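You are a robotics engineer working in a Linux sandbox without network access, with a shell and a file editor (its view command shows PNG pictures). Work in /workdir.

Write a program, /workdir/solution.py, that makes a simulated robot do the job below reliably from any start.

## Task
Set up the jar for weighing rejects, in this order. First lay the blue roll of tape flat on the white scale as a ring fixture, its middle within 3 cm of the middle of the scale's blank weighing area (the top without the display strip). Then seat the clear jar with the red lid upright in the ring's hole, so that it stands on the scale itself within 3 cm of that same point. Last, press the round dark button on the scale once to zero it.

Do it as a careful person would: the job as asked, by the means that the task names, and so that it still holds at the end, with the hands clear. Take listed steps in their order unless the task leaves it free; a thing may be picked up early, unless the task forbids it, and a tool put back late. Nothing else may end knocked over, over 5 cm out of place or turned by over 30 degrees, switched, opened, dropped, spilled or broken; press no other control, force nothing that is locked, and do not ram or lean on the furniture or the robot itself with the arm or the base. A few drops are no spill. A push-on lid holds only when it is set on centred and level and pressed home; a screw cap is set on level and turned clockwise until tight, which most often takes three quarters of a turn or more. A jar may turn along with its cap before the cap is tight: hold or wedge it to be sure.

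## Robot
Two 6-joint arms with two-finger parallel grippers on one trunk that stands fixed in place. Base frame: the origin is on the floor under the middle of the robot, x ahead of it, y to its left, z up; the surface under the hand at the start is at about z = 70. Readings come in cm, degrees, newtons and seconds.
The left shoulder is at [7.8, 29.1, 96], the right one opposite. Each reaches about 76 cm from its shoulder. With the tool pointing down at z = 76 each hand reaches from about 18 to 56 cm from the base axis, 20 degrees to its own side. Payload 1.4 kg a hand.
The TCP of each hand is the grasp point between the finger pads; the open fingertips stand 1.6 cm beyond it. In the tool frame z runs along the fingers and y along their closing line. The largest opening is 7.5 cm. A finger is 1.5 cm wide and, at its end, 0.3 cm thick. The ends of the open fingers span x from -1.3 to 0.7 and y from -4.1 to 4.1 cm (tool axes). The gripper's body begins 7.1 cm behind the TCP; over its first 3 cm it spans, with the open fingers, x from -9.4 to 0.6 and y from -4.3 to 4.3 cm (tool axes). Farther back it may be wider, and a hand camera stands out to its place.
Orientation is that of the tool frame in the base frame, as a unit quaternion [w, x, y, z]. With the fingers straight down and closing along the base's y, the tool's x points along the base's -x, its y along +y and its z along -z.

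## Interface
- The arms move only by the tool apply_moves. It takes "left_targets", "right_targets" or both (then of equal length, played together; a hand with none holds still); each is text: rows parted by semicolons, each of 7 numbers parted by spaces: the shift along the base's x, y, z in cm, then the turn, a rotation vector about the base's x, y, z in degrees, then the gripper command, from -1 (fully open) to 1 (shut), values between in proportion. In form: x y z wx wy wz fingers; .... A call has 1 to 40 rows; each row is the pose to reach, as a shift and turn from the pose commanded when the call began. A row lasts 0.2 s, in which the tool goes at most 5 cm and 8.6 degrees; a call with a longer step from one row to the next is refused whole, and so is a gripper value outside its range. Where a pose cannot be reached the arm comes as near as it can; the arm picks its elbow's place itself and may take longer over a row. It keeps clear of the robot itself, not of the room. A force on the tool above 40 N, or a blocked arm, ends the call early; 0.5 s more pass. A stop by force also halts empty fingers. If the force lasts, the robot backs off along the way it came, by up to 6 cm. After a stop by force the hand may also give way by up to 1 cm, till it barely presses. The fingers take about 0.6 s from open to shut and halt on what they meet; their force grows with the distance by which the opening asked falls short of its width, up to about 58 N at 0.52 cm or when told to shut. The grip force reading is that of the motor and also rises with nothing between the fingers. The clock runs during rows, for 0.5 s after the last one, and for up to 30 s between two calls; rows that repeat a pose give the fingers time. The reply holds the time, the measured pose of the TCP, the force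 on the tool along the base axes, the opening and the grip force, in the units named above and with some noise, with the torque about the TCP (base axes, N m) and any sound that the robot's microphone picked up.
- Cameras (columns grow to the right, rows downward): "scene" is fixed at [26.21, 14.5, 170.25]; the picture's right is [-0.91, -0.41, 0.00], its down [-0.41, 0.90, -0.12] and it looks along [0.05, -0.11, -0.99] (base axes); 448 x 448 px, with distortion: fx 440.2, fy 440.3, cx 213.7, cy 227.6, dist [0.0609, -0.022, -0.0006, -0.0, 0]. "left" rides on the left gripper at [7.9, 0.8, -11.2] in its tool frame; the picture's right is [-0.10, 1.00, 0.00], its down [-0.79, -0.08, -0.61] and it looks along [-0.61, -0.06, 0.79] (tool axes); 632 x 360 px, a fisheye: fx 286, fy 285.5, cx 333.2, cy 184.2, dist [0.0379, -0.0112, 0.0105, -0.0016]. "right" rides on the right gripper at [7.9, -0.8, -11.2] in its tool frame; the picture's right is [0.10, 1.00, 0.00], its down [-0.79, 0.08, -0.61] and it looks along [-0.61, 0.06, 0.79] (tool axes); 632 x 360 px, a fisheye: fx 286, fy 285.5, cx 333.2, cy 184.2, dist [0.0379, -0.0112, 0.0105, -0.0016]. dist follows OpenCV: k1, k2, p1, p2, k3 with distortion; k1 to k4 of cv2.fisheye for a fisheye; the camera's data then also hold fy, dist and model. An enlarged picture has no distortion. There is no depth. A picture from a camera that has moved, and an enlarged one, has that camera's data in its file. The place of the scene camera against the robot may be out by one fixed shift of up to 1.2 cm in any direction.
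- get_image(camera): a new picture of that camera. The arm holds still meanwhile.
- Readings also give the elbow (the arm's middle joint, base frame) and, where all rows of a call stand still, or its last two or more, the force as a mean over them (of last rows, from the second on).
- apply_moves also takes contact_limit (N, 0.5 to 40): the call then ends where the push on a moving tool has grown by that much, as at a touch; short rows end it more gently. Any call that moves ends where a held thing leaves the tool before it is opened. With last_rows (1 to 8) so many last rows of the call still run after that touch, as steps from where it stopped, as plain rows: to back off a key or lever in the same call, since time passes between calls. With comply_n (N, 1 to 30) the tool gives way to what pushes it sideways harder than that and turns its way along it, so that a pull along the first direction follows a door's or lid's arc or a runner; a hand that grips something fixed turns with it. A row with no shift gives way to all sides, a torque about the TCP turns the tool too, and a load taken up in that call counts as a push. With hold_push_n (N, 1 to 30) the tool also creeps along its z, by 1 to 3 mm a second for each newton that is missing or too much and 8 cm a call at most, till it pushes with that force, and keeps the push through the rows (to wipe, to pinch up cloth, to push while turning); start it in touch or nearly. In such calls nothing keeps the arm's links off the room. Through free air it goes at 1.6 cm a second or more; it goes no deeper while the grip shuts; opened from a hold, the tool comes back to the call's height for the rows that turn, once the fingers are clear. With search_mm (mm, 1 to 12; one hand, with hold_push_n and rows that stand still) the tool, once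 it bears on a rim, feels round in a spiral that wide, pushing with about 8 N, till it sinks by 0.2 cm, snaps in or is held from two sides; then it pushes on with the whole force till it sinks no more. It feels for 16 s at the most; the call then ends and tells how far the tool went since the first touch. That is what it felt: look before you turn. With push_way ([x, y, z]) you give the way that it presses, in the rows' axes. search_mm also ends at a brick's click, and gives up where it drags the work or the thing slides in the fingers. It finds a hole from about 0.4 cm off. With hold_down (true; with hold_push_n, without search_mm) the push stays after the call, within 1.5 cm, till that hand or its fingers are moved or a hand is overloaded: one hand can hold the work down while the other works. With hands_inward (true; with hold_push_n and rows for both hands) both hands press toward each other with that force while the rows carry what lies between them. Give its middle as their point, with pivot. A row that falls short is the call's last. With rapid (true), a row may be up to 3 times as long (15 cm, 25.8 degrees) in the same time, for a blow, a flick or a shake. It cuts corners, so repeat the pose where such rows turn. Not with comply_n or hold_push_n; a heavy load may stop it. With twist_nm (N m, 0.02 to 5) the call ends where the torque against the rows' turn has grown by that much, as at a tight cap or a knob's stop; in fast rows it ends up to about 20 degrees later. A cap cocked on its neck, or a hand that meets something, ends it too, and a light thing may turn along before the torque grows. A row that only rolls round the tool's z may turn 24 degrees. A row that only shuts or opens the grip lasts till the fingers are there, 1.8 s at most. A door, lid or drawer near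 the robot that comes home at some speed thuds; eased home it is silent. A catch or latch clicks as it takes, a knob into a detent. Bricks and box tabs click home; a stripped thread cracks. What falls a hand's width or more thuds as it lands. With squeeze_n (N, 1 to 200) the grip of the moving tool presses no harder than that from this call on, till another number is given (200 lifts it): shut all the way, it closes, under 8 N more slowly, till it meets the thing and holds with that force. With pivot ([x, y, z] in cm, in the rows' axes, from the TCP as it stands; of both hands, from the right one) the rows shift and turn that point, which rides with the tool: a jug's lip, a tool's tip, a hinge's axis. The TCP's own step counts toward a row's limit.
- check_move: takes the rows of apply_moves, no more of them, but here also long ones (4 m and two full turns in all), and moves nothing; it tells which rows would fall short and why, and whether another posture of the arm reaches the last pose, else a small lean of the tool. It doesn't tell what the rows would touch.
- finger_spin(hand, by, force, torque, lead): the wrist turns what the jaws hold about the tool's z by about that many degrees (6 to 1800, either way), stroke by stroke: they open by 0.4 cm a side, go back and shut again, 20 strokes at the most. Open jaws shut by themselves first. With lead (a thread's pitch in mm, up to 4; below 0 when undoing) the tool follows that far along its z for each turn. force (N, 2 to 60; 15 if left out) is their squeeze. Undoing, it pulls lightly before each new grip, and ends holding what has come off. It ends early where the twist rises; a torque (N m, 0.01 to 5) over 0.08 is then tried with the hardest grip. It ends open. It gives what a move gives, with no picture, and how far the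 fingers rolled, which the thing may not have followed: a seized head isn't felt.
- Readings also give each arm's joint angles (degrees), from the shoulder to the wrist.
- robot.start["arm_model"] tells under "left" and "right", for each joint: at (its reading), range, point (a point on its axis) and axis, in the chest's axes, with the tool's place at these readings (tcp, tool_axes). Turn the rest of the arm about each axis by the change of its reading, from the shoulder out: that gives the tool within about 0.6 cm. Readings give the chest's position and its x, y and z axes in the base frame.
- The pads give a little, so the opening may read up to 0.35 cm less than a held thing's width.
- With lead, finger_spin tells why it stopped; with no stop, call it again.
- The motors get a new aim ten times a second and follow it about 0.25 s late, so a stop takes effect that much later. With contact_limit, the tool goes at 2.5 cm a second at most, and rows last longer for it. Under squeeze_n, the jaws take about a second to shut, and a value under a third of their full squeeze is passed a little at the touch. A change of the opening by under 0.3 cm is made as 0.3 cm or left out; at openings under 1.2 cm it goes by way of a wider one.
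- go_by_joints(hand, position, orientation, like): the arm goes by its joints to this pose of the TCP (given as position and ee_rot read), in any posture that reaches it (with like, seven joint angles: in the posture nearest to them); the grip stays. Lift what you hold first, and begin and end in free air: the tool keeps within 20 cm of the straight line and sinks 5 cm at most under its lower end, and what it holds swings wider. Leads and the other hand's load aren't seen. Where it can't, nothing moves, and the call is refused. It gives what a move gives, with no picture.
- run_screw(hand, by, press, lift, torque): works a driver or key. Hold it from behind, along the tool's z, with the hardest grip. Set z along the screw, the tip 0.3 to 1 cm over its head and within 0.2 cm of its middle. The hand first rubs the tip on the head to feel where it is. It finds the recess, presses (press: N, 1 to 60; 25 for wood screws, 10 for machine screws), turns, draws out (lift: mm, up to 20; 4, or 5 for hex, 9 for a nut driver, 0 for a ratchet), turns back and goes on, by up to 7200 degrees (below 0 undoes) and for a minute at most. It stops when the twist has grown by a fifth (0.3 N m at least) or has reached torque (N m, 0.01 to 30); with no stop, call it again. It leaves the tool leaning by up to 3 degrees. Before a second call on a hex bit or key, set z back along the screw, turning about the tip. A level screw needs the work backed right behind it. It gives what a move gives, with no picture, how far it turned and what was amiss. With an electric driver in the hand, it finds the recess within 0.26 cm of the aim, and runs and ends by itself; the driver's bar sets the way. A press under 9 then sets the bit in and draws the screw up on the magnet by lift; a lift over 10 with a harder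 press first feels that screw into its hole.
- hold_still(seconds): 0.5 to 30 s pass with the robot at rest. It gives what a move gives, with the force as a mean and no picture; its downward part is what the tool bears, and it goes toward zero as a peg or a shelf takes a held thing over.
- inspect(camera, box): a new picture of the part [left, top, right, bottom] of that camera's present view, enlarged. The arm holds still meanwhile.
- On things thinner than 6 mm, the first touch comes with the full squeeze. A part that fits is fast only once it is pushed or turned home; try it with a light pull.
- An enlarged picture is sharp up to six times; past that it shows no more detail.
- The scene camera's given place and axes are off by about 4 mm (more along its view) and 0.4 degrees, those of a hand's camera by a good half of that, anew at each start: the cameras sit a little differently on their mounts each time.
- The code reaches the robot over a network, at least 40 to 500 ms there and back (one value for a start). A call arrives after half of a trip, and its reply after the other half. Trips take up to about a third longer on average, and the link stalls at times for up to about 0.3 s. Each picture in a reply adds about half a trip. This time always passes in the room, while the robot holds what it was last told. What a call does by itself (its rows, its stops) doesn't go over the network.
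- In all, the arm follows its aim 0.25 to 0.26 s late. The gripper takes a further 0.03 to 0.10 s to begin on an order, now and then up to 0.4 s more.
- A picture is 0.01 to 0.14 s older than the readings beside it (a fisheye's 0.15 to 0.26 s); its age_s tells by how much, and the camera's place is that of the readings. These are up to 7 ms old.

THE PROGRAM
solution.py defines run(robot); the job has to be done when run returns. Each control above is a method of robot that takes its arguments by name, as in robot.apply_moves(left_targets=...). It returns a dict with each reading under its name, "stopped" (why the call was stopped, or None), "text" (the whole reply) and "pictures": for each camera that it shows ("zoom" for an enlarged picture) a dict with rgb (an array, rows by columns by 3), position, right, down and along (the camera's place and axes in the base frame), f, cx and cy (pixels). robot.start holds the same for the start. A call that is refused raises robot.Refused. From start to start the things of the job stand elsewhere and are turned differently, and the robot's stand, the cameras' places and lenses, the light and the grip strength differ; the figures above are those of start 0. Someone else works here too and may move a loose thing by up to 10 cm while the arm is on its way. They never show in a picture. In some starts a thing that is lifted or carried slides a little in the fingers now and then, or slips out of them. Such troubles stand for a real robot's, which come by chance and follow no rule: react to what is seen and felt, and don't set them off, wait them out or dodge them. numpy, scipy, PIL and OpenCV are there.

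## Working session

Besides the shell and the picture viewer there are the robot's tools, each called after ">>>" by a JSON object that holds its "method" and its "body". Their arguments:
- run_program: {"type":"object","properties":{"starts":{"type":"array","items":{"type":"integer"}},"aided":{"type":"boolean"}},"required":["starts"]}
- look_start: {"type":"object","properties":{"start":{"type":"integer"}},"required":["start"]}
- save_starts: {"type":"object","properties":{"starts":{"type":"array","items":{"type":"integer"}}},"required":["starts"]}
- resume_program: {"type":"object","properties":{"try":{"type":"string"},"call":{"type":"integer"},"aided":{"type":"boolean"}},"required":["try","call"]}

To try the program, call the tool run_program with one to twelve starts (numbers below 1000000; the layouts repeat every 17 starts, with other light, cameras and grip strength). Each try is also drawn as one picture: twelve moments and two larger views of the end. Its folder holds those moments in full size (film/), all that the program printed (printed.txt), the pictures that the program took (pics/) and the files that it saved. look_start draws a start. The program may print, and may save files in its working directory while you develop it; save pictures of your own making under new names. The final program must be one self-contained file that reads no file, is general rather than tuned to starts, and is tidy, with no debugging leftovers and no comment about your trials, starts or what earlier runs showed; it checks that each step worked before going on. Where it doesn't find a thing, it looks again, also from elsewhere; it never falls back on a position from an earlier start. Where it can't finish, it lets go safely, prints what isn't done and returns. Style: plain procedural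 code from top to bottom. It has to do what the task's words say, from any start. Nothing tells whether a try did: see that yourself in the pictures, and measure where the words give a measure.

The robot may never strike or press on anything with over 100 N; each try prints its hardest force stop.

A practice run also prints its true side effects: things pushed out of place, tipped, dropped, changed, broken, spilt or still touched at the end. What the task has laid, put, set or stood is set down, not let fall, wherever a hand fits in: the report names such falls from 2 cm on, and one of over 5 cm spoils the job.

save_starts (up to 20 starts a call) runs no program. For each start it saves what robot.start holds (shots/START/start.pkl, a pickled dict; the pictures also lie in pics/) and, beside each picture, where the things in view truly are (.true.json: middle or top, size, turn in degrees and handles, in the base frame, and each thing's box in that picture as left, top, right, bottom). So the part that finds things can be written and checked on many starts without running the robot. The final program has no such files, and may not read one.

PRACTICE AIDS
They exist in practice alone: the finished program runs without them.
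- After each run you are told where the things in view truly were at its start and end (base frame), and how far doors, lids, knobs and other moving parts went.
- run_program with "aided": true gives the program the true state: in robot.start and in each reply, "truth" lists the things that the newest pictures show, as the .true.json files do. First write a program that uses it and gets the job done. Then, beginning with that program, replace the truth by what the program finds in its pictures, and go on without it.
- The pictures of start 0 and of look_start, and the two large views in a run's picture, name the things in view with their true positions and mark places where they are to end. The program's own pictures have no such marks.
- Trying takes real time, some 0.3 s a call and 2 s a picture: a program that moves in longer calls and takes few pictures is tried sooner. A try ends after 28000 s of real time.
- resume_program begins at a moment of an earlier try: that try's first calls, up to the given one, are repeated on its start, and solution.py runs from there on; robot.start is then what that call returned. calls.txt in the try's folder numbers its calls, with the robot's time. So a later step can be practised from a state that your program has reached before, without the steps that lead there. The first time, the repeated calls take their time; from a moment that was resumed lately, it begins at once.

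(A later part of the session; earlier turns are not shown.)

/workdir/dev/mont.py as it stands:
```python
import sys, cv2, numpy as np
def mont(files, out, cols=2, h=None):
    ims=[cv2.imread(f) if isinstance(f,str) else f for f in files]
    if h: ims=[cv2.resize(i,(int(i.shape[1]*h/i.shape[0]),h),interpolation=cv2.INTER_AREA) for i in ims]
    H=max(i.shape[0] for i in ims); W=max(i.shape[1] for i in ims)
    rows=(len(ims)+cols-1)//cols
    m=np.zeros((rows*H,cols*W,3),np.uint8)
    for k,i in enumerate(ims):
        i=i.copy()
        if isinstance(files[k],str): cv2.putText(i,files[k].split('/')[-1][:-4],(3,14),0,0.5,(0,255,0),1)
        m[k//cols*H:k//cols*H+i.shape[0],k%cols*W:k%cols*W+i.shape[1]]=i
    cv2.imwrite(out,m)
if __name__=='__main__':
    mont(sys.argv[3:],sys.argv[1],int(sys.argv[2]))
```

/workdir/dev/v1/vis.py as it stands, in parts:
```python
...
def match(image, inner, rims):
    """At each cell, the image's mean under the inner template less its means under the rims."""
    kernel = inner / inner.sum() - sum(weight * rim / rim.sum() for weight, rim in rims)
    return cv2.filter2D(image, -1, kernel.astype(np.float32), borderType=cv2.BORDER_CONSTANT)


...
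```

```bash
cd /workdir && cat dev/act.py
```

```text
# ---- Arms ----

def bearing(s, hand, place):
    """Direction from the hand's shoulder to a pose."""
    return heading(place[:2, 3] - s["arms"][hand]["point"][0][:2])


def hand_tilt(s, hand, place):
    """How the hand truly tilts against its readings at a pose; the tilt swings round with the arm."""
    return turn([0, 0, bearing(s, hand, place)]) @ s["tilt"][hand]


def tool(s, hand):
    """The hand's pose, corrected by the tilt seen in its pictures."""
    w, *xyz = s["reading"][hand + "_ee_rot"]
    read = pose(s["reading"][hand + "_position"], Rotation.from_quat([*xyz, w]).as_rotvec(degrees=True))
    return shifted(read, 0, hand_tilt(s, hand, read))


def as_read(s, hand, place):
    """The orientation that the readings give when the hand is truly at this pose."""
    return Rotation.from_matrix(shifted(place, 0, -hand_tilt(s, hand, place))[:3, :3])


def pointing_down(position, yaw):
    return pose(position, [0, 0, yaw]) @ pose(0, [0, 180, 0])


def send(s, hand, rows, **options):
    """Run rows of shifts and turns. Gives whether they ran to their end."""
    fingers = 1 - 2 * s["opening"][hand] / FULL_OPENING
    text = "; ".join(" ".join(f"{value:.3f}" for value in (*row, fingers)) for row in rows)
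    s["reading"] = s["robot"].apply_moves(**{hand + "_targets": text}, **options)
    return not s["reading"]["stopped"]


def way_to(s, hand, goal, step, turn_step):
    """Poses on the straight way to the goal, at most these steps apart. A wide turn passes an untwisted wrist."""
    here = tool(s, hand)
    keys, shift = [here, goal], goal[:3, 3] - here[:3, 3]
    if Rotation.from_matrix(goal[:3, :3].T @ here[:3, :3]).magnitude() > np.radians(120):
        keys.insert(1, pointing_down(0, bearing(s, hand, shifted(here, shift / 2))))
    turns = Rotation.from_matrix([key[:3, :3] for key in keys])
    sweep = np.degrees((turns[1:] * turns[:-1].inv()).magnitude())
    count = int(np.clip(np.ceil(max(np.linalg.norm(shift) / step, len(sweep) * sweep.max() / turn_step)), 1, 39))
    parts = np.arange(1, count + 1) / count
    spins = Slerp(np.linspace(0, 1, len(keys)), turns)(parts).as_rotvec(degrees=True)
    return [pose(here[:3, 3] + part * shift, spin) for part, spin in zip(parts, spins)]


def move(s, hand, goal, step=3.0):
    """One straight move, at most step a row."""
    here = tool(s, hand)
    undo = as_read(s, hand, here).inv()
    return send(s, hand, [np.r_[stop[:3, 3] - here[:3, 3], (as_read(s, hand, stop) * undo).as_rotvec(degrees=True)]
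                          for stop in way_to(s, hand, goal, step, 6) + [goal]])


def settle(s, hand, goal, within, step=3.0):
    """Come to rest at a pose. Small errors of height are left, as the joints' friction makes reversals coarse."""
    aim = goal
    for _ in range(4):
        if not move(s, hand, aim, step):
            return False
        here = tool(s, hand)
        above = here[2, 3] - goal[2, 3]
        if apart(here, goal) < within and abs(above) < 0.5 + within:
            return True
        aim = raised(goal, above - 0.05) if abs(above) < 0.5 else goal
    return apart(here, goal) < within + 0.5 and abs(above) < 1.5


def lower(s, hand, stops):
    """Go slowly down through these poses. False if something holds the hand up on the way."""
    return all(move(s, hand, stop, step=0.6) and tool(s, hand)[2, 3] < stop[2, 3] + 1.0 for stop in stops)


def touch_down(s, hand):
    """Go on down in small steps until something bears the hand."""
    for _ in range(25):
        before = tool(s, hand)[2, 3]
        if not send(s, hand, [[0, 0, -0.6, 0, 0, 0]] * 2) or before - tool(s, hand)[2, 3] < 0.25:
            return


def set_fingers(s, hand, opening, **options):
    s["opening"][hand] = opening
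    send(s, hand, np.zeros((4, 6)), **options)


def holds(s, hand):
    """Whether the fingers, short of being shut, press on something."""
    return 0 < s["opening"][hand] < s["reading"][hand + "_opening"] and s["reading"][hand + "_gripper_force"] > 3


def holds_well(s, hand, name):
    """Whether they stand as far apart as the thing is thick where it was to be taken."""
    return holds(s, hand) and abs(s["reading"][hand + "_opening"] - GRIP_WIDTH[name]) < 0.5


def park(s, hand, lookout=LOOKOUTS[0]):
    """Lift the hand clear and take it to its own side of the table, open."""
    here = tool(s, hand)
    if here[2, 3] < TABLE_Z + 14:
        move(s, hand, raised(here, TABLE_Z + 16 - here[2, 3]), step=2.0)
    s["opening"][hand] = FULL_OPENING
    goal = pointing_down(np.multiply(lookout, [1, 1 if hand == "left" else -1, 1]), 0)
    if apart(here, goal) > 3 or here[2, 3] < goal[2, 3] - 3:
        settle(s, hand, goal, 2.5, step=4.0)


# ---- Choosing a hand and a grip ----

def strain(s, hand, place):
    """How near its joint limits the arm comes at this pose: 0 at ease, OUT_OF_REACH beyond them."""
    model = s["arms"][hand]
    angles, (low, high) = np.array(model["at"], float), np.array(model["range"]).T
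    position, rotation = place[:3, 3] - s["reading"]["chest position"], as_read(s, hand, place).as_matrix()
    for _ in range(20):
        link, points, axes = np.eye(4), [], []
        steps = turn(np.array(model["axis"]) * (angles - model["at"])[:, None])
        for point, axis, step in zip(np.array(model["point"]), model["axis"], steps):
            points.append(placed(point, link))
            axes.append(link[:3, :3] @ axis)
            link[:3, 3], link[:3, :3] = placed(point - step @ point, link), link[:3, :3] @ step
        tcp, axes = placed(np.array(model["tcp"]), link), np.array(axes)
        spin = Rotation.from_matrix(rotation @ model["tool_axes"] @ link[:3, :3].T).as_rotvec()
        error = np.r_[position - tcp, 15 * spin]
        if np.linalg.norm(error) < 0.1:
            return np.sum(np.maximum(JOINT_MARGINS - np.minimum(angles - low, high - angles), 0))
        jacobian = np.r_[np.cross(axes, tcp - points).T, 15 * axes.T]
        change = np.degrees(jacobian.T @ np.linalg.solve(jacobian @ jacobian.T + np.eye(6), error))
        angles = np.clip(angles + np.clip(change, -25, 25), low, high)
    return OUT_OF_REACH


def crowding(things, place, opening):
    """How far the hand at this pose comes within a safe distance of the things."""
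    half = opening / 2 + 0.4
    hull = [[0, side * half, z] for side in (-1, 1) for z in (TIP, 0)]
    hull += [[x, side * (half + 1.2), -3.5] for side in (-1, 1) for x in (0.6, -3.5)]
    hull += [[x, y, -7.1] for x in (0.6, -4.4, -9.4) for y in (-5.5, 0, 5.5)] + [[7.9, 0, -9.0], [10.0, 0, -10.0]]
    points, total = placed(np.array(hull), place), 0.0
    for name, thing in things.items():
        x, y, z = placed(points, np.linalg.inv(thing)).T
        if name == "scale":
            gaps = np.maximum(beside_scale(thing, points), z - SCALE_H + 1.5)
        else:
            gaps = np.maximum(np.hypot(x, y) - RADIUS[name], np.maximum(z - HEIGHT[name], -z))
        total += max(0.0, 1.5 - np.min(gaps))
    return total


def backed_off(place, grip, distance):
    """The hand's pose short of a grip: back along its fingers, or close to an upright thing along that one's axis."""
    if is_upright(place) and distance < FIRST_LOOK:
        return place @ pose([0, 0, distance]) @ grip
    return place @ grip @ pose([0, 0, -distance])


def best_turn(s, hand, name, place, grip):
    """The thing's pose, turned about its own axis as suits this grip best: (effort, pose)."""
    others = {n: p for n, p in s["things"].items() if n != name and (n == "scale" or apart(p, place) > 3)}
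    best = (OUT_OF_REACH, place)
    for yaw in range(0, 360, 15):
        turned = place @ pose(0, [0, 0, yaw])
        hand_pose = turned @ grip
        twist = abs((heading(hand_pose[:, 1]) + 90 - bearing(s, hand, hand_pose)) % 360 - 180)
        if twist < 135 and hand_pose[2, 2] < -0.5:
            effort = 0.25 * twist + 60 * abs(hand_pose[2, 1]) + 40 * crowding(others, hand_pose, GRIP_OPENING[name])
            for distance in (0, 8 if is_upright(place) else FIRST_LOOK):
                effort += strain(s, hand, backed_off(turned, grip, distance)) if effort < best[0] else 0
            best = min(best, (effort, turned), key=lambda choice: choice[0])
    return best


def plan_carry(s, name, goal):
    """How a thing is best taken to the goal: (effort, (hand, grip)), or (OUT_OF_REACH, None)."""
    place = s["things"][name]
    leans = (0, 10, 20) if is_upright(place) else (50, -50) if is_upright(goal) else (90, -90)
    best = (OUT_OF_REACH, None)
    for hand in HANDS:
        for lean in leans:
            for aside in (-1, 1) if name == "ring" else (0,):
                grip = pose([0, 0, GRIP_HEIGHT[name]], [0, 180 - lean, 0])
                grip = grip @ pose([PAD_OFFSET[name], aside * (RING_R + HOLE_R) / 2, 0])
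                effort, turned = best_turn(s, hand, name, place, grip)
                effort += abs(lean)
                if effort < best[0]:
                    effort += best_turn(s, hand, name, goal, grip)[0]
                    best = min(best, (effort, (hand, np.linalg.inv(place) @ turned @ grip)), key=lambda choice: choice[0])
    note('plan', name, round(best[0]), best[1] and best[1][0], *(place @ best[1][1])[:3, 1:].T if best[1] else ())
    return best


# ---- Looking ----

def look(s, camera):
    """A new view, with what is known of that camera's errors taken out."""
    view = {**make_view(s["robot"].get_image(camera=camera)["pictures"][camera]), "camera": camera}
    if camera in HANDS:
        here, mounts = tool(s, camera), s["mounts"][camera]
        view = tilted({**view, "pivot": here[:3, 3]}, hand_tilt(s, camera, here)[:2])
        mount = measure_mount(view, here) if s["reading"][camera + "_opening"] > FULL_OPENING - 0.05 else None
        if mount is not None:
            mounts.append(mount)
        if mounts:
            view["pose"] = shifted(view["pose"], here[:3, :3] @ np.median(mounts, axis=0))
    return view


def leeway(view, rough, scale, levelled):
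    """How far the rough poses and the view itself may be off, as refine takes it."""
    slack = {"scale": [50, 50, 0, 0, 0, 50], "ring": [50, 50, 0, 0, 0, 0], "jar": [50, 50, 0, 0, 0, 0]}
    if view["camera"] not in HANDS:
        return {**slack, "view": [0, 0, 1.0]}
    if "ring" in rough and scale is not None and -1 < beside_scale(scale, rough["ring"][:3, 3]) < RING_R:
        slack["ring"][2:5] = 1, 8, 8
    if "ring" in rough and "jar" in rough and apart(rough["jar"], rough["ring"]) < RING_R + 1:
        slack["jar"][2] = 2
    tilt = 0 if list(rough) == ["jar"] else 0.7 if levelled else 4
    return {**slack, "view": [tilt, tilt, 0.4]}


def locate(s, view, names):
    """Poses of the scale and the named things, as far as the view fixes them. Also learns a hand's tilt."""
    camera, known, levelled = view["camera"], s["things"].get("scale"), view["camera"] in s["levelled"]
    sight = 2 * (view["pose"][2, 3] - TABLE_Z) if levelled else np.inf
    spotted = spot_scale(view, known)
    wanted = [*names] if spotted is None else ["scale", *names]
    while True:
        scale = spotted if "scale" in wanted else known
        rough = {name: scale if name == "scale" else spot_round(view, name, scale) for name in wanted}
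        rough = {name: place for name, place in rough.items() if place is not None and apart(place, view["pose"]) < sight}
        found, tilt, firmness = refine(view, rough, leeway(view, rough, scale, levelled)) if rough else ({}, (0, 0), {})
        weak = [name for name in found if firmness[name] < LEAST_FIRMNESS[name]]
        if not weak:
            break
        note('weak', [(n, rough[n][:3, 3], round(firmness[n], 2)) for n in weak])
        wanted.remove(min(weak, key=lambda name: firmness[name] / LEAST_FIRMNESS[name]))
    view = tilted(view, tilt)
    if "scale" in found and known is None:
        found["scale"] = face_scale(view, found["scale"])
    if camera in HANDS:
        s["tilt"][camera] += turn([0, 0, -bearing(s, camera, tool(s, camera))]) @ [*tilt, 0]
        if firmness.get("scale", 0) > 0.4:
            s["levelled"].add(camera)
        if "jar" in names and "jar" not in found:
            found["jar"] = spot_lying(view, scale, s["things"].get("jar"))
    found = {name: place for name, place in found.items() if place is not None}
    note(camera, s["tilt"].get(camera, ''), {n: (p[:3, 3], round(heading(p[:, 0]), 1) if n == 'scale' else round(np.degrees(np.arccos(min(p[2, 2], 1)))), round(firmness.get(n, 0), 2)) for n, p in found.items()})
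    return found


def survey(s):
    """Find all three things anew with the hands out of the way, from further lookouts if one is missing."""
    s["things"] = s.pop("seen from close by", {})
    for lookout in LOOKOUTS:
        for hand in HANDS:
            park(s, hand, lookout)
        for camera in ("scene", *HANDS):
            s["things"] = {**locate(s, look(s, camera), ("ring", "jar")), **s["things"]}
        if len(s["things"]) == 3:
            return True
    return False


def check_grip(s, view, name, grip):
    """The grip as the hand's picture shows it now, since things can slide in the fingers."""
    here = tool(s, view["camera"])
    place = here @ np.linalg.inv(grip)
    if name == "jar":
        note('held', name, grip[2, 3] + lid_drop(view, place))
        return raised(grip, lid_drop(view, place)) if grip[2, 2] < -0.9 else grip
    found, _, firmness = refine(view, {name: place}, {"view": [0, 0, 0], name: [2, 2, 2, 5, 5, 0]})
    note('held', name, *(np.linalg.inv(here) @ found[name])[:3, 2:].T, round(firmness[name], 2))
    return np.linalg.inv(found[name]) @ here if firmness[name] > 0.2 else grip


def reads_zero(s):
    """Whether the display's figures are as short as "0 g", in an enlarged picture."""
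    scale, step = s["things"]["scale"], 0.05
    view = look(s, "scene")
    pixel = np.clip(project(view, placed(DISPLAY, scale))[0], 38, np.subtract(view["red"].shape[::-1], 39))
    box = np.r_[pixel - 38, pixel + 38].astype(int).tolist()
    view = make_view(s["robot"].inspect(camera="scene", box=box)["pictures"]["zoom"])
    cells = np.stack(np.meshgrid(np.arange(-0.6, 0.6, step), np.arange(-3.4, 3.4, step), [0.0]), -1)[:, :, 0]
    patch = sample(view["shade"]["grey"], project(view, placed(DISPLAY + cells.reshape(-1, 3), scale)).reshape(*cells.shape[:2], 2))
    ink = cv2.morphologyEx(patch, cv2.MORPH_BLACKHAT, np.ones((11, 1), np.uint8)).max(axis=1)
    length = np.ptp(np.flatnonzero(ink >= 0.5 * ink.max())) * step
    note('display', length, ink.max())
    return 2.3 < length < 3.5


# ---- Steps of the job ----

def pick(s, hand, name, grip):
    """Home in on a thing with the hand's camera and take hold of it. Gives the grip as it came out, or None."""
    place, clear = s["things"][name], HEIGHT[name] + TIP - GRIP_HEIGHT[name]
    for distance, within, surprise in ((FIRST_LOOK, 1.5, 7), (clear + 3.5, 0.6, 2.5), (clear + 1.6, 0.3, 1.2)):
        if not settle(s, hand, backed_off(place, grip, distance), within):
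            return None
        seen = locate(s, look(s, hand), ("ring", "jar")).get(name)
        if seen is None and distance == FIRST_LOOK:
            continue
        if seen is None or apart(seen @ grip, place @ grip) > surprise or is_upright(seen) != is_upright(place):
            if seen is not None and is_upright(seen) != is_upright(place):
                s["seen from close by"] = {name: seen}
            return None
        place, s["opening"][hand] = seen, GRIP_OPENING[name]
    hover, *stops = (backed_off(place, grip, distance) for distance in (clear + 0.6, clear / 2, 0))
    if not settle(s, hand, hover, 0.2) or not lower(s, hand, stops):
        return None
    note('before grip', tool(s, hand)[:3, 3] - (place @ grip)[:3, 3])
    set_fingers(s, hand, GRIP_WIDTH[name] - GRIP_BITE, squeeze_n=SQUEEZE[name])
    if not holds_well(s, hand, name):
        set_fingers(s, hand, GRIP_OPENING[name])
        return None
    s["things"][name], here = place, tool(s, hand)
    centred = here @ pose([0, (np.linalg.inv(here) @ place @ grip)[1, 3], 0])
    return np.linalg.inv(place) @ centred


def gaps_to_others(s, name, points):
    """For each of the other things, how far the points lie beside it."""
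    return {other: beside_scale(place, points) if other == "scale"
            else np.linalg.norm(points[:, :2] - place[:2, 3], axis=1) - RADIUS[other]
            for other, place in s["things"].items() if other != name}


def free_spot(s, name, place):
    """The first pose on bare table on the straight way from a place back to where the thing came from."""
    way = np.linspace([*place[:2, 3], TABLE_Z], s["homes"][name][:3, 3], 60)
    free = np.min(list(gaps_to_others(s, name, way).values()), axis=0) > RADIUS[name] + 0.5
    return pose(way[np.argmax(free) if free.any() else -1])


def travel_rises(s, name, places):
    """How far a carried thing is raised from these poses, so that it goes low and ramps over what it passes."""
    slant = np.hypot(places[:, 2, 0], places[:, 2, 1])
    heights = np.full(len(places), TABLE_Z)
    for other, gaps in gaps_to_others(s, name, places[:, :3, 3] + places[:, :3, 2] * HEIGHT[name] / 2).items():
        gaps = np.maximum(gaps - RADIUS[name] - slant * HEIGHT[name] / 2 - 2, 0)
        if gaps.min() == 0:
            heights = np.maximum(heights, s["things"][other][2, 3] + HEIGHT[other] - 0.6 * gaps)
    return heights + CLEARANCE[name] + slant * RADIUS[name] - places[:, 2, 3]


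def bring_over(s, hand, name, grip, goal):
    """Lift the held thing and take it to above the goal, watching it after each short leg. False once it slips."""
    stops = np.array([tool(s, hand), *way_to(s, hand, goal @ grip, 5, 30)])
    width, slide = s["reading"][hand + "_opening"], 0
    for stop, rise in zip(stops, travel_rises(s, name, stops @ np.linalg.inv(grip))):
        if not move(s, hand, raised(stop, rise + max(slide, 0)), step=1.0) or s["reading"][hand + "_opening"] < width - 0.15:
            return False
        slide = check_grip(s, look(s, hand), name, grip)[2, 3] - grip[2, 3]
        if slide > 1.2:
            return False
    return holds(s, hand)


def set_down(s, hand, name, grip, goal, onto=None):
    """Take the held thing to the goal and lower it there. Gives whether it got down.

    onto names the thing that the goal lies on; the hand's camera then homes in on that.
    """
    goal, rim = best_turn(s, hand, name, goal, grip)[1].copy(), RING_H if onto == "ring" else 0
    if not bring_over(s, hand, name, grip, goal):
        return False
    rise = rim + CLEARANCE[name]
    for back in (0, 7, -7) if onto else ():
        if back and not settle(s, hand, raised(goal, rise) @ grip @ pose([back, 0, 0]), 1.0, step=2.0):
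            return False
        view = look(s, hand)
        grip = check_grip(s, view, name, grip)
        seen = locate(s, view, ("ring",) if rim else ())
        if onto in seen:
            goal[:3, 3] = seen["ring"][:3, 3] if rim else placed(PAN, seen["scale"])
            if back and not settle(s, hand, raised(goal, rise) @ grip, 1.0, step=2.0):
                return False
            break
        if back < 0:
            return False
    for _ in range(3):
        if not settle(s, hand, raised(goal, rim + 1.8) @ grip, 0.3):
            return False
        view = look(s, hand)
        grip = check_grip(s, view, name, grip)
        if rim:
            goal[:3, 3] = locate(s, view, ("ring",)).get("ring", goal)[:3, 3]
        if (onto and not holds_well(s, hand, name)) or not settle(s, hand, raised(goal, rim + 0.9) @ grip, 0.2):
            return False
        if lower(s, hand, [raised(goal, rise) @ grip for rise in np.linspace(rim + 0.2, 0.2, 5 if rim else 1)]):
            note('down', tool(s, hand)[:3, 3] - (goal @ grip)[:3, 3])
            return True
        note('held up', tool(s, hand)[:3, 3] - (goal @ grip)[:3, 3])
        if not holds_well(s, hand, name):
            return False
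    return False


def let_go(s, hand, opening):
    """Open the fingers, once what they hold stands on something, and draw back a little."""
    if holds(s, hand):
        touch_down(s, hand)
    set_fingers(s, hand, opening)
    move(s, hand, raised(tool(s, hand), 2.0), step=1.0)


def carry(s, name, goal, onto=None):
    """Move a thing to the goal, or else put it down on the way. Gives whether it was set down at the goal."""
    _, plan = plan_carry(s, name, goal)
    if plan is None:
        return False
    hand, grip = plan[0], pick(s, plan[0], name, plan[1])
    if grip is None:
        return False
    arrived = set_down(s, hand, name, check_grip(s, look(s, hand), name, grip), goal, onto) and holds(s, hand)
    for _ in range(0 if arrived else 3):
        if not holds(s, hand):
            break
        grip = check_grip(s, look(s, hand), name, grip)
        place = tool(s, hand) @ np.linalg.inv(grip)
        spot = free_spot(s, name, place)
        if not is_upright(place) or apart(spot, place) < 0.5 or set_down(s, hand, name, grip, spot):
            break
    let_go(s, hand, GRIP_OPENING[name])
    return arrived


def stand_up(s):
    """Stand the fallen jar where it came from. If it lies awkwardly for that, first lay it with its lid to the robot."""
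    home = s["homes"]["jar"]
    goals = [home] + [lying(home[:3, 3] + [0, 0, JAR_R], heading(-home[:, 3]) + yaw) @ pose([0, 0, (JAR_H - LID_H) / 2])
                      for yaw in (-70, 0, 70)]
    carry(s, "jar", min(goals, key=lambda goal: plan_carry(s, "jar", goal)[0] + (0 if is_upright(goal) else 60)))


def press_button(s):
    """Press the button once with shut fingers. Gives whether it clicked."""
    button, others = placed(BUTTON, s["things"]["scale"]), {name: s["things"][name] for name in RADIUS}
    choices = []
    for hand in HANDS:
        for twist in range(-90, 91, 15):
            goal = pointing_down(button + [0, 0, TIP], bearing(s, hand, pose(button)) + twist)
            effort = sum(strain(s, hand, raised(goal, rise)) for rise in (0, 10))
            choices.append((effort + 40 * crowding(others, goal, 0) + 0.25 * abs(twist), hand, goal))
    _, hand, goal = min(choices, key=lambda choice: choice[0])
    s["opening"][hand], sightings = 0, 0
    for rise, within in ((12, 1.5), (4.5, 0.6), (2.2, 0.3)):
        if not settle(s, hand, raised(goal, rise), within):
            return False
        seen = locate(s, look(s, hand), ("ring",))
        if "scale" in seen:
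            goal[:3, 3], sightings = placed(BUTTON, seen["scale"]) + [0, 0, TIP], sightings + 1
    if sightings < 2 or not settle(s, hand, raised(goal, 1.0), 0.2):
        return False
    going, clicked = move(s, hand, raised(goal, -1.0), step=0.6), False
    for _ in range(6):
        clicked = "click" in str(s["reading"].get("heard"))
        note('press', tool(s, hand)[:3, 3] - goal[:3, 3])
        going = going and send(s, hand, [[0, 0, -0.6, 0, 0, 0]] * 2)
        if clicked or not going:
            break
    clicked |= "click" in str(s["reading"].get("heard"))
    move(s, hand, raised(goal, 12))
    return clicked


def arrange(s):
    """Bring the ring and then the jar to their places, looking anew after each move. Gives what is not done."""
    set_down_well = s["set down well"]
    for rounds_left in range(10, -1, -1):
        if not survey(s):
            return "could not find the " + " and the ".join(set(HEIGHT) - set(s["things"]))
        scale, ring, jar = (s["things"][name] for name in ("scale", "ring", "jar"))
        pan = pose(placed(PAN, scale))
        s.setdefault("homes", {name: pose([*s["things"][name][:2, 3], TABLE_Z]) for name in RADIUS})
        seated = set_down_well["jar"] and is_upright(jar) and apart(jar, ring) < 1.2
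        if seated and max(apart(ring, pan), apart(jar, pan)) < 2.5:
            return None
        laid = set_down_well["ring"] and apart(ring, pan) < 1.8
        if not rounds_left:
            return "the jar is not seated in the ring" if laid else "the ring is not laid on the scale"
        in_the_way = min(apart(jar, pan), apart(jar, ring)) < RING_R + JAR_R + 1
        if not is_upright(jar):
            stand_up(s)
        elif in_the_way and not laid:
            carry(s, "jar", s["homes"]["jar"])
        elif not laid:
            set_down_well["ring"] = carry(s, "ring", pan, onto="scale")
        else:
            set_down_well["jar"] = carry(s, "jar", ring, onto="ring")


def zero_scale(s):
    """Press the button; again only if it neither clicked nor zeroed the display. Gives what is not done."""
    for _ in range(3):
        clicked = press_button(s)
        if not survey(s):
            break
        if reads_zero(s) or clicked:
            return None
    return "the button did not answer"


def run(robot):
    s = {"robot": robot, "reading": robot.start, "arms": robot.start["arm_model"], "things": {}, "levelled": set(),
         "opening": dict.fromkeys(HANDS, FULL_OPENING), "tilt": {hand: np.zeros(3) for hand in HANDS},
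         "mounts": {hand: [] for hand in HANDS}, "set down well": dict.fromkeys(RADIUS, False)}
    trouble = arrange(s)
    if trouble:
        print(f"Not done: {trouble}; the scale is not zeroed.")
        return
    note('zero before', reads_zero(s))
    trouble = zero_scale(s) or arrange(s)
    print(f"Not done: {trouble}." if trouble else "Done.")
```

```bash
cd /workdir && cat dev/wrap.py dev/scen.py dev/summ.py dev/lines.py dev/show.py
```

```text
import pickle as _pickle
np.set_printoptions(precision=2, suppress=True, linewidth=220, legacy='1.25')
def note(*a): print('   *', *[str(x).replace('array','') for x in a])
class _Log:
    def __init__(self, robot):
        self.r = robot; self.start = robot.start; self.Refused = robot.Refused; self.log = [('start', {}, robot.start)]
    def __getattr__(self, name):
        f = getattr(self.r, name)
        def call(**kw):
            r = f(**kw); self.log.append((name, kw, r)); n = len(self.log) - 1
            if name == 'apply_moves':
                h = 'left' if 'left_targets' in kw else 'right'
                rows = kw[h + '_targets'].split(';')
                print(n, 't%.1f' % r['time'], h[0], len(rows), 'by', np.array(rows[-1].split(), float), {k: v for k, v in kw.items() if 'targets' not in k} or '', '->', np.array(r[h + '_position']), 'F', r[h + '_wrist_force'], 'op', r[h + '_opening'], r[h + '_gripper_force'], r['stopped'] or '', [(k, v) for k, v in r.items() if 'sound' in k or 'heard' in k] or '')
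            else:
                tr = [(t['name'][-4:], t['centre'], t['tilt']) for t in r.get('truth', []) if t['name'] in ('masking tape', 'reject jar')] + [('btn', t['now']) for t in r.get('truth', []) if 'tare' in t['name']]
                print(n, name, kw, tr or '')
            return r
        return call
_run = run
def run(robot):
    w = _Log(robot)
    try: _run(w)
    finally:
        for n, kw, r in w.log:
            for p in r.get('pictures', {}).values(): p['rgb'] = cv2.imencode('.png', p['rgb'])[1]
        _pickle.dump(w.log, open('log.pkl', 'wb'))
        print(' ' * 3000)


# dev only: first put a thing somewhere awkward, then run the program afresh
_plain = _run
def _misplace(s, name, offset):
    survey(s); s["homes"] = {n: pose([*s["things"][n][:2, 3], TABLE_Z]) for n in RADIUS}
    pan = pose(placed(PAN, s["things"]["scale"]))
    if name == "jar":
        carry(s, "ring", pan, onto="scale"); survey(s); s["set down well"]["ring"] = True
    goal = pan if name == "ring" else s["things"]["ring"]
    _, (hand, grip) = plan_carry(s, name, goal)
    for _ in range(3):
        got = pick(s, hand, name, grip)
        if got is not None: break
        survey(s); _, (hand, grip) = plan_carry(s, name, goal)
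    goal = best_turn(s, hand, name, goal, got)[1].copy()
    bring_over(s, hand, name, got, goal)
    if name == "jar": goal[:3, 3] = locate(s, look(s, hand), ("ring",)).get("ring", goal)[:3, 3]
    settle(s, hand, shifted(goal, offset) @ got, 0.3)
    set_fingers(s, hand, GRIP_WIDTH[name] + 0.5); set_fingers(s, hand, GRIP_OPENING[name])
    move(s, hand, raised(tool(s, hand), 2.0), step=1.0)
    print('MISPLACED', name, offset)
_arrange = arrange
def arrange(s):
    if "homes" not in s:
        k = int(abs(s["reading"]["left_position"][0]) * 100) % len(SCENARIOS)
        _misplace(s, *SCENARIOS[k])
    return _arrange(s)
"""One line a try: events from the logs (and from the truth, where aided)."""
import sys, glob, pickle, re, numpy as np
np.set_printoptions(precision=1, suppress=True, linewidth=200, legacy='1.25')
def tr(r, name):
    for t in r.get('truth', []):
        if t['name'] == name: return t
def summ(d):
    L = pickle.load(open(d + '/log.pkl', 'rb'))
    out = []; last = {}; rd = L[0][2]; was = {}
    for i, (n, kw, r) in enumerate(L):
        if 'left_position' in r: rd = r
        if r.get('heard'): out.append((i, f"{r['heard']}"))
        if r.get('stopped'): out.append((i, "STOP " + re.sub(r'.*hand\): ', '', r['stopped'])[:30]))
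        for name in ('masking tape', 'reject jar', 'kitchen scale'):
            t = tr(r, name)
            if not t: continue
            c = np.array(t['centre'])
            held = any(np.linalg.norm(c - rd[h + '_position']) < (7 if 'tape' in name else 4) and rd[h + '_gripper_force'] > 5 and (1 < rd[h + '_opening'] < 3 if 'tape' in name else rd[h + '_opening'] > 5) for h in ('left', 'right'))
            if held:
                if t['tilt'] > 3 and t['tilt'] > was.get(name, 0) + 1: out.append((i, f"held {name[-4:]} tilt {t['tilt']}"))
                was[name] = max(t['tilt'], was.get(name, 0))
            else:
                if name in last and np.linalg.norm(c - last[name]) > 0.45:
                    out.append((i, f"{'let' if name in was else 'MOVED'} {name[-4:]} {c - last[name]} tilt {t['tilt']}"))
                was.pop(name, None)
            last[name] = c
    n = 0; end = ''
    for l in open(d + '/printed.txt'):
        m = re.match(r'(\d+) ', l)
        if m: n = int(m.group(1))
        elif re.match(r'\s+\* (held up|zero before True)', l): out.append((n, l.strip()[2:]))
        elif l.strip() and not l.startswith(' '): end += l.strip()[:100]
    e = L[-1][2]; fin = ''
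    if tr(e, 'kitchen scale pan') and tr(e, 'reject jar') and tr(e, 'masking tape'):
        p = np.array(tr(e, 'kitchen scale pan')['top'][:2])
        fin = ' '.join('%.1f@%.1f' % (np.linalg.norm(tr(e, k)['centre'][:2] - p), tr(e, k)['centre'][2]) for k in ('masking tape', 'reject jar'))
        fin += ' d%.1f' % np.linalg.norm(np.subtract(tr(e, 'masking tape')['centre'][:2], tr(e, 'reject jar')['centre'][:2]))
    print(d.split('/')[-1], len(L), 'calls', '%.0fs' % rd['time'], fin, end, ' | '.join(f'{i} {x}' for i, x in sorted(out)))
for a in sys.argv[1:]:
    pat = f'runs/{int(a.split("_")[0]):03d}_start' + (a.split('_')[1] if '_' in a else '*')
    for d in sorted(glob.glob(pat), key=lambda x: int(x.split('start')[1])): summ(d)
import sys, re
sys.path.insert(0,'dev')
from show import folder
a,b=int(sys.argv[2]),int(sys.argv[3]); n=0
for l in open(folder(sys.argv[1])+'/printed.txt'):
    m=re.match(r'(\d+) ',l)
    if m: n=int(m.group(1))
    if a<=n<=b and l.strip():
        l=re.sub(r'stopped in row (\d+) \(\w+ hand\): the force on the tool changed.*',r'TOUCH\1',l)
        l=l.replace("get_image {'camera': ",'img ').replace("{'contact_limit': ",'cl').replace(", ('btn', -0.0)","")
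        print(re.sub(r' +',' ',l.rstrip())[:210])
import sys, pickle, cv2, numpy as np, glob
sys.path.insert(0,'dev')
from mont import mont
def folder(run):
    run=str(run)
    if '_' in run:
        a,b=run.split('_'); return f'runs/{int(a):03d}_start{b}'
    return glob.glob(f'runs/{int(run):03d}_*')[0]
def load(run):
    L=pickle.load(open(folder(run)+'/log.pkl','rb'))
    for n,kw,r in L:
        for p in r.get('pictures',{}).values(): p['rgb']=cv2.imdecode(p['rgb'],1)
    return L
if __name__=='__main__':
    L=load(sys.argv[1]); ims=[]
    for a in sys.argv[3:]:
        im=list(L[int(a)][2]['pictures'].values())[0]['rgb'][:,:,::-1].copy()
        cv2.putText(im,a,(4,18),0,0.6,(0,255,0),2); ims.append(im)
    mont(ims,'pics/m1.png',int(sys.argv[2]),h=360)
```

```bash
cd /workdir && cat dev/t_lie.py dev/t_false.py; ls dev; python dev/summ.py 19 | cut -c1-420
```

```text
"""Offline: lying-jar fits on logged hand pictures. args RUN_START from"""
import sys; sys.path.insert(0,'dev'); sys.path.insert(0,'.')
from show import load
import solution as S, numpy as np, time
class R:
    def get_image(self, camera): return self.r
def replay(run, first, last=999, quiet=True):
    L=load(run); rob=R()
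    s={"robot":rob,"reading":L[0][2],"arms":L[0][2]['arm_model'],"things":{},"levelled":set(),"tilt":{h:np.zeros(3) for h in S.HANDS},"mounts":{h:[] for h in S.HANDS}}
    note=S.note
    for i,(n,kw,r) in enumerate(L[:last+1]):
        if 'left_position' in r: s['reading']=r
        if n=='get_image' and (i<8 or i>=first):
            rob.r=r; S.note=(lambda *a:None) if i<first else note
            if i>=first: print(i,kw['camera'],[(t['name'],t['centre'],t['tilt']) for t in r.get('truth',[]) if 'jar' in t['name']])
            t0=time.time(); f=S.locate(s,S.look(s,kw['camera']),('ring','jar')); s['things']={**f,**s['things']}
    S.note=note
if __name__=='__main__': replay(sys.argv[1],*map(int,sys.argv[2:]))
import sys; sys.path.insert(0,'dev'); sys.path.insert(0,'.')
from show import load
import solution as S, numpy as np, glob
from multiprocessing import Pool
def job(run):
    L=load(run); out=[]; rd=L[0][2]
    for i,(n,kw,r) in enumerate(L):
        if 'left_position' in r: rd=r
        if n=='get_image' and kw['camera']!='scene' and rd[kw['camera']+'_gripper_force']<4:
            t=[t for t in r['truth'] if t['name']=='reject jar']
            if t and t[0]['tilt']>10: continue
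            got=[]; S.note=lambda *a: got.append(a)
            S.spot_lying(S.make_view(r['pictures'][kw['camera']]),None)
            for k in range(0,len(got),2): out.append((got[k][3],max(got[k][4],got[k+1][4]),run,i))
    return out
if __name__=='__main__':
    runs=[d.split('/')[1].replace('start','').lstrip('0') for d in glob.glob('runs/01[01]_*')]
    res=sorted(sum(Pool(8).map(job,runs),[]))
    print(len(res)); print(res[:25])
act.py
base.py
e1.py
lines.py
mont.py
scen.py
show.py
summ.py
t_arm.py
t_bias.py
t_col.py
t_false.py
t_fric.py
t_geo.py
t_held.py
t_lie.py
t_lying.py
t_mask.py
t_plan.py
t_reach.py
t_seq.py
t_tip.py
t_tip2.py
t_vis.py
v1
v2
vis.py
wrap.py
019_start0 113 calls 158s 5.8@73.0 23.7@73.2 d19.4 MISPLACED jar [0, 10, 1.5]Not done: could not find the jar; the scale is not zeroed. 30 held tape tilt 6 | 65 held  jar tilt 6 | 76 MOVED tape [-0.7  3.2  0.2] tilt 2 | 77 MOVED tape [ 0.2  0.7 -0.1] tilt 1 | 80 MOVED tape [-0.1  0.5  0.7] tilt 12 | 80 let  jar [-0.1  0.7  0.1] tilt 5 | 82 MOVED  jar [-0.6  0.4  0. ] tilt 3 | 82 MOVED tape [-0.6  0.6 -0.2] tilt 5 | 8
019_start1 163 calls 211s 0.6@73.0 0.7@76.5 d1.3 MISPLACED jar [-1.2, 1.2, 3.5]Not done: the jar is not seated in the ring; the scale is not zeroed. 70 let  jar [ 0.5 -1.  -1.1] tilt 26 | 72 MOVED  jar [ 0.7 -1.4 -1.7] tilt 62
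019_start2 177 calls 195s 0.3@73.0 0.2@76.2 d0.1 MISPLACED jar [0, 5.5, 3.5]Done. 68 let  jar [-0.1  0.4 -0.4] tilt 5 | 69 MOVED  jar [-5.8  8.7 -5.5] tilt 90 | 70 MOVED  jar [-3.9 -0.1  0. ] tilt 90 | 85 held  jar tilt 90 | 164 click
019_start3 95 calls 97s 0.4@73.0 0.8@76.5 d1.0 MISPLACED jar [0, 1.5, 3.5]Not done: could not find the jar; the scale is not zeroed. 38 held up [0.41 0.41 1.34] | 77 let  jar [ 0.9 -0.9 -1. ] tilt 37 | 79 MOVED  jar [-0.2 -1.1 -1.5] tilt 79
019_start13 156 calls 186s 0.2@73.0 20.9@73.2 d21.1 MISPLACED jar [0, 3.2, 3.5]Not done: the jar is not seated in the ring; the scale is not zeroed. 74 let  jar [ 0.3 -0.4 -1.1] tilt 5 | 77 MOVED  jar [ -1.  -10.7  -1.4] tilt 162 | 78 MOVED  jar [  0.2 -12.7  -4. ] tilt 90
019_start16 51 calls 73s 37.8@71.2 19.3@74.4 d53.9 Traceback (most recent call last):ValueError: matmul: Input operand 1 does not have enough dimensions (has 0, gufunc core with signatu 8 MOVED tape [ 2.9 -5.5  0.1] tilt 0 | 9 MOVED tape [ 0.4 -0.8 -0.1] tilt 0
```

```bash
cd /workdir && python dev/lines.py 19_16 12 60 | cut -c1-190 | head -70; tail -12 runs/019_start16/printed.txt | cut -c1-160
```

```text
12 img 'scene'} [('tape', [35.5, -35.3, 71.2], 0), (' jar', [31.8, 18.5, 74.4], 0)]
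 * scene {'scale': (([40.53, 2.22, 70.28]), -0.0, 0.95), 'ring': (([ 36.06, -35.19, 70.28]), 0, 0.5), 'jar': (([32.28, 18.73, 70.28]), 0, 0.87)}
13 img 'left'} [('tape', [35.5, -35.3, 71.2], 0), (' jar', [31.8, 18.5, 74.4], 0)]
 * weak [('ring', ([ 36.1, -34.3, 70. ]), 0.16)]
 * left [1.43 2.42 0. ] {'scale': (([40.33, 1.7 , 70. ]), 0.4, 0.84), 'jar': (([31.88, 18.42, 70. ]), 0, 0.86)}
14 img 'right'} [('tape', [35.5, -35.3, 71.2], 0), (' jar', [31.8, 18.5, 74.4], 0)]
 * weak [('jar', ([33.1, 16.1, 70. ]), 0.28)]
 * right [-0.44 -1.32 0. ] {'scale': (([40.74, 1.74, 69.98]), -1.0, 0.93), 'ring': (([ 35.58, -35.38, 69.98]), 0, 1.0)}
 * plan jar 26 right [-0.87 0.5 0. ] [ 0.17 0.3 -0.94] [32.14 18.49 75.18]
15 t23.9 r 17 by [ -1.45 46.16 -6.63 10.27 -18.31 59.65 -1. ] -> [30. 14.38 88.95] F [-3.6, -6.1, -1.4] op 7.51 0.0
16 img 'right'} [('tape', [35.5, -35.3, 71.2], 0), (' jar', [31.8, 18.5, 74.4], 0)]
 * weak [('scale', ([40., 3., 70.]), 0.18)]
 * right [-0.44 -1.32 0. ] {'jar': (([31.77, 18.39, 70.65]), 0, 0.78)}
17 t26.1 r 3 by [ 1.63 3.77 -4.2 -1.48 0.24 0.06 -1. ] -> [31.47 17.77 85.25] F [-6.3, -13.9, -1.5] op 7.51 0.0
18 img 'right'} [('tape', [35.5, -35.3, 71.2], 0), (' jar', [31.8, 18.5, 74.4], 0)]
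 * weak [('scale', ([40. , 3.5, 70. ]), 0.14)]
 * right [-0.44 -1.32 0. ] {'jar': (([31.67, 18.45, 70.66]), 0, 0.74)}
19 t28.1 r 2 by [ 0.06 0.44 -2.39 -0.35 -0.02 -0.2 -1. ] -> [31.47 17.79 85.27] F [-3.7, -6.8, -1.3] op 7.51 0.0
20 t29.2 r 2 by [ 0.06 0.42 -2.41 -0.35 -0.02 -0.2 -1. ] -> [31.46 17.8 85.27] F [-3.3, -8.2, -0.8] op 7.51 0.0
21 t30.5 r 2 by [ 0.07 0.41 -2.41 -0.35 -0.02 -0.2 -1. ] -> [31.46 17.8 85.27] F [-3.1, -8.1, 0.1] op 7.51 0.1
22 t31.6 r 2 by [ 0.07 0.41 -2.41 -0.35 -0.02 -0.2 -1. ] -> [31.46 17.81 85.27] F [-2.9, -6.9, -0.3] op 7.51 0.1
23 t35.3 r 14 by [ -0.46 -49.81 9.73 -10.66 18.31 -59.35 -1. ] -> [ 31.12 -31.98 94.01] F [-2.5, -0.1, -1.2] op 7.51 0.1
24 img 'scene'} [('tape', [35.5, -35.3, 71.2], 0), (' jar', [31.8, 18.5, 74.4], 0)]
 * scene {'scale': (([40.53, 2.22, 70.27]), -0.0, 0.95), 'ring': (([ 36.06, -35.19, 70.27]), 0, 0.47), 'jar': (([32.29, 18.75, 70.27]), 0, 0.84)}
25 img 'left'} [('tape', [35.5, -35.3, 71.2], 0), (' jar', [31.8, 18.5, 74.4], 0)]
 * weak [('ring', ([ 35.8, -34.6, 70. ]), 0.08)]
 * left [1.46 2.43 0. ] {'scale': (([40.33, 1.67, 69.97]), 0.4, 0.83), 'jar': (([31.89, 18.39, 69.97]), 0, 0.87)}
26 img 'right'} [('tape', [35.5, -35.3, 71.2], 0), (' jar', [31.8, 18.5, 74.4], 0)]
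 * weak [('jar', ([33.7, 16.1, 70. ]), 0.09)]
 * right [-0.27 -1.37 0. ] {'scale': (([40.73, 1.73, 69.95]), -1.0, 0.93), 'ring': (([ 35.57, -35.39, 69.95]), 0, 0.99)}
 * plan jar 27 right [-0.87 0.5 0. ] [ 0.17 0.3 -0.94] [32.15 18.51 75.17]
27 t42.8 r 17 by [ -1.36 46.34 -5.69 10.65 -18.56 58.9 -1. ] -> [29.59 14.03 89.49] F [-2.7, -6.6, -2.6] op 7.51 0.0
28 img 'right'} [('tape', [35.5, -35.3, 71.2], 0), (' jar', [31.8, 18.5, 74.4], 0)]
 * weak [('scale', ([40. , 2.5, 70. ]), 0.2)]
 * right [-0.27 -1.37 0. ] {'jar': (([31.73, 18.42, 70.67]), 0, 0.86)}
29 t45.2 r 4 by [ 2. 4.15 -4.72 -0.53 0.04 0.35 -1. ] -> [31.4 17.64 85.41] F [-2.6, -5.5, -0.9] op 7.51 0.0
30 img 'right'} [('tape', [35.5, -35.3, 71.2], 0), (' jar', [31.8, 18.5, 74.4], 0)]
 * weak [('scale', ([40. , 3.5, 70. ]), 0.15)]
 * right [-0.27 -1.37 0. ] {'jar': (([31.7 , 18.5 , 70.64]), 0, 0.66)}
31 t47.1 r 2 by [ 0.15 0.62 -2.57 -0.3 -0.07 0.09 -1. ] -> [31.4 17.65 85.41] F [-4.2, -6.6, 0.4] op 7.51 0.1
32 t48.3 r 2 by [ 0.15 0.61 -2.57 -0.3 -0.07 0.09 -1. ] -> [31.4 17.65 85.41] F [-3.5, -7.1, 0.2] op 7.51 0.0
33 t49.5 r 2 by [ 0.15 0.61 -2.57 -0.3 -0.07 0.09 -1. ] -> [31.4 17.65 85.41] F [-3.3, -6.9, 0.7] op 7.51 0.0
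34 t50.6 r 2 by [ 0.15 0.61 -2.57 -0.3 -0.07 0.09 -1. ] -> [31.4 17.66 85.4 ] F [-3.5, -5.9, -0.4] op 7.51 0.0
35 t54.3 r 14 by [ -0.4 -49.66 9.6 -10.6 18.28 -59.12 -1. ] -> [ 30.58 -31.91 94.28] F [-1.9, -1.0, -0.3] op 7.51 0.0
36 img 'scene'} [('tape', [35.5, -35.3, 71.2], 0), (' jar', [31.8, 18.5, 74.4], 0)]
 * scene {'scale': (([40.53, 2.22, 70.26]), -0.0, 0.95), 'ring': (([ 36.05, -35.19, 70.26]), 0, 0.42), 'jar': (([32.3 , 18.75, 70.26]), 0, 0.87)}
37 img 'left'} [('tape', [35.5, -35.3, 71.2], 0), (' jar', [31.8, 18.5, 74.4], 0)]
 * weak [('ring', ([ 35.8, -34.6, 70. ]), 0.16)]
 * left [1.44 2.45 0. ] {'scale': (([40.33, 1.66, 69.97]), 0.4, 0.88), 'jar': (([31.91, 18.38, 69.97]), 0, 0.83)}
38 img 'right'} [('tape', [35.5, -35.3, 71.2], 0), (' jar', [31.8, 18.5, 74.4], 0)]
 * weak [('jar', ([33.4, 16.7, 70. ]), 0.22)]
 * right [-0.31 -1.36 0. ] {'scale': (([40.7 , 1.77, 69.97]), -0.9, 0.93), 'ring': (([ 35.58, -35.35, 69.97]), 0, 1.0)}
 * plan jar 27 right [-0.87 0.5 0. ] [ 0.17 0.3 -0.94] [32.15 18.51 75.16]
39 t61.9 r 17 by [ -0.82 46.27 -5.96 11.12 -18.56 58.82 -1. ] -> [30.29 14.07 89.08] F [1.4, 2.0, 0.1] op 7.51 0.0
40 img 'right'} [('tape', [35.5, -35.3, 71.2], 0), (' jar', [31.8, 18.5, 74.4], 0)]
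 * weak [('scale', ([40. , 2.5, 70. ]), 0.18)]
 * right [-0.31 -1.36 0. ] {'jar': (([31.72, 18.48, 70.66]), 0, 0.84)}
41 t64.2 r 4 by [ 1.28 4.17 -4.32 -0.41 0.15 0.21 -1. ] -> [31.29 17.84 85.4 ] F [-4.6, -9.2, -1.5] op 7.51 0.0
42 img 'right'} [('tape', [35.5, -35.3, 71.2], 0), (' jar', [31.8, 18.5, 74.4], 0)]
 * right [-0.31 -1.36 0. ] {'jar': (([31.65, 18.5 , 70.64]), 0, 0.7)}
43 t66.2 r 2 by [ 0.22 0.42 -2.57 -0.61 0.23 -0.47 -1. ] -> [31.28 17.85 85.4 ] F [-3.6, -8.2, -0.4] op 7.51 0.0
44 t67.4 r 2 by [ 0.23 0.41 -2.57 -0.61 0.23 -0.47 -1. ] -> [31.28 17.85 85.4 ] F [-3.7, -6.7, -0.8] op 7.51 0.0
45 t68.5 r 2 by [ 0.23 0.41 -2.57 -0.61 0.23 -0.47 -1. ] -> [31.28 17.86 85.4 ] F [-3.9, -7.2, -0.7] op 7.51 0.0
46 t69.5 r 2 by [ 0.23 0.4 -2.57 -0.61 0.23 -0.47 -1. ] -> [31.28 17.86 85.4 ] F [-3.6, -7.6, -1.2] op 7.51 0.1
47 t73.2 r 14 by [ -0.28 -49.86 9.6 -10.82 18.67 -59.66 -1. ] -> [ 30.28 -31.99 94.72] F [-3.2, 0.6, -0.7] op 7.51 0.0
48 img 'scene'} [('tape', [35.5, -35.3, 71.2], 0), (' jar', [31.8, 18.5, 74.4], 0)]
 * scene {'scale': (([40.53, 2.22, 70.27]), -0.0, 0.95), 'ring': (([ 36.05, -35.19, 70.27]), 0, 0.36), 'jar': (([32.29, 18.75, 70.27]), 0, 0.87)}
49 img 'left'} [('tape', [35.5, -35.3, 71.2], 0), (' jar', [31.8, 18.5, 74.4], 0)]
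 * weak [('ring', ([ 36.1, -34.6, 70. ]), 0.13)]
 * left [1.46 2.46 0. ] {'scale': (([40.32, 1.69, 69.95]), 0.4, 0.87), 'jar': (([31.9 , 18.43, 69.95]), 0, 0.75)}
  File "solution.py", line 926, in run
    trouble = arrange(s)
  File "solution.py", line 989, in arrange
    _misplace(s, *SCENARIOS[k])
    ~~~~~~~~~^^^^^^^^^^^^^^^^^^
  File "solution.py", line 978, in _misplace
    goal = best_turn(s, hand, name, goal, got)[1].copy()
           ~~~~~~~~~^^^^^^^^^^^^^^^^^^^^^^^^^^
  File "solution.py", line 582, in best_turn
    hand_pose = turned @ grip
                ~~~~~~~^~~~~~
ValueError: matmul: Input operand 1 does not have enough dimensions (has 0, gufunc core with signature (n?,k),(k,m?)->(n?,m?) requires 1)
```

```bash
cd /workdir && cat > dev/t_firm.py <<'E'
import sys, re, glob, numpy as np
rows=[]
for d in sum((glob.glob(f'runs/{a}_*') for a in sys.argv[1:]),[]):
    prev=''; tilt=None; z=0
    for l in open(d+'/printed.txt'):
        m=re.match(r"(\d+) get_image \{'camera': '(\w+)'\}(.*)",l)
        if m:
            n,cam=int(m.group(1)),m.group(2); t=re.search(r"' jar', \[(.*?)\], (\d+)",m.group(3)); tilt=int(t.group(2)) if t else None
            kind=cam if cam=='scene' else ('survey' if prev.startswith('img') else 'hover'); prev='img'
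        elif re.match(r'\d+ ',l): prev='mv'
        m=re.search(r"'jar': \(\(\[(.*?)\]\), (\d+), ([\d.]+)\)",l)
        if m and int(m.group(2))==0 and tilt is not None: rows.append((kind,tilt>10,float(m.group(3)),d[5:],n))
for k in ('scene','survey','hover'):
    for bad in (False,True):
        v=sorted((r[2],r[3],r[4]) for r in rows if r[0]==k and r[1]==bad)
        if v: print(k,'fallen' if bad else 'upright',len(v),np.percentile([x[0] for x in v],[0,1,5,25,50,100]), v[-3:] if bad else v[:4])
E
python dev/t_firm.py 013 014 015 016 017 018 019
```

```text
scene upright 159 [0.63  0.63  0.78  0.875 1.    1.   ] [(0.63, '015_start39', 3), (0.63, '015_start39', 12), (0.63, '015_start39', 46), (0.66, '015_start40', 35)]
scene fallen 9 [0.41   0.4116 0.418  0.43   0.43   0.5   ] [(0.47, '019_start1', 75), (0.5, '019_start1', 91), (0.5, '019_start1', 115)]
survey upright 266 [0.42   0.486  0.6225 0.79   0.87   1.    ] [(0.42, '017_start41', 5), (0.43, '017_start44', 5), (0.46, '017_start44', 55), (0.5, '017_start45', 5)]
survey fallen 20 [0.4    0.4038 0.419  0.45   0.485  0.5   ] [(0.5, '019_start13', 131), (0.5, '019_start13', 148), (0.5, '019_start13', 154)]
hover upright 129 [0.55   0.5684 0.622  0.81   0.89   1.    ] [(0.55, '015_start40', 7), (0.56, '017_start50', 27), (0.59, '018_start1', 47), (0.6, '015_start34', 41)]
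```

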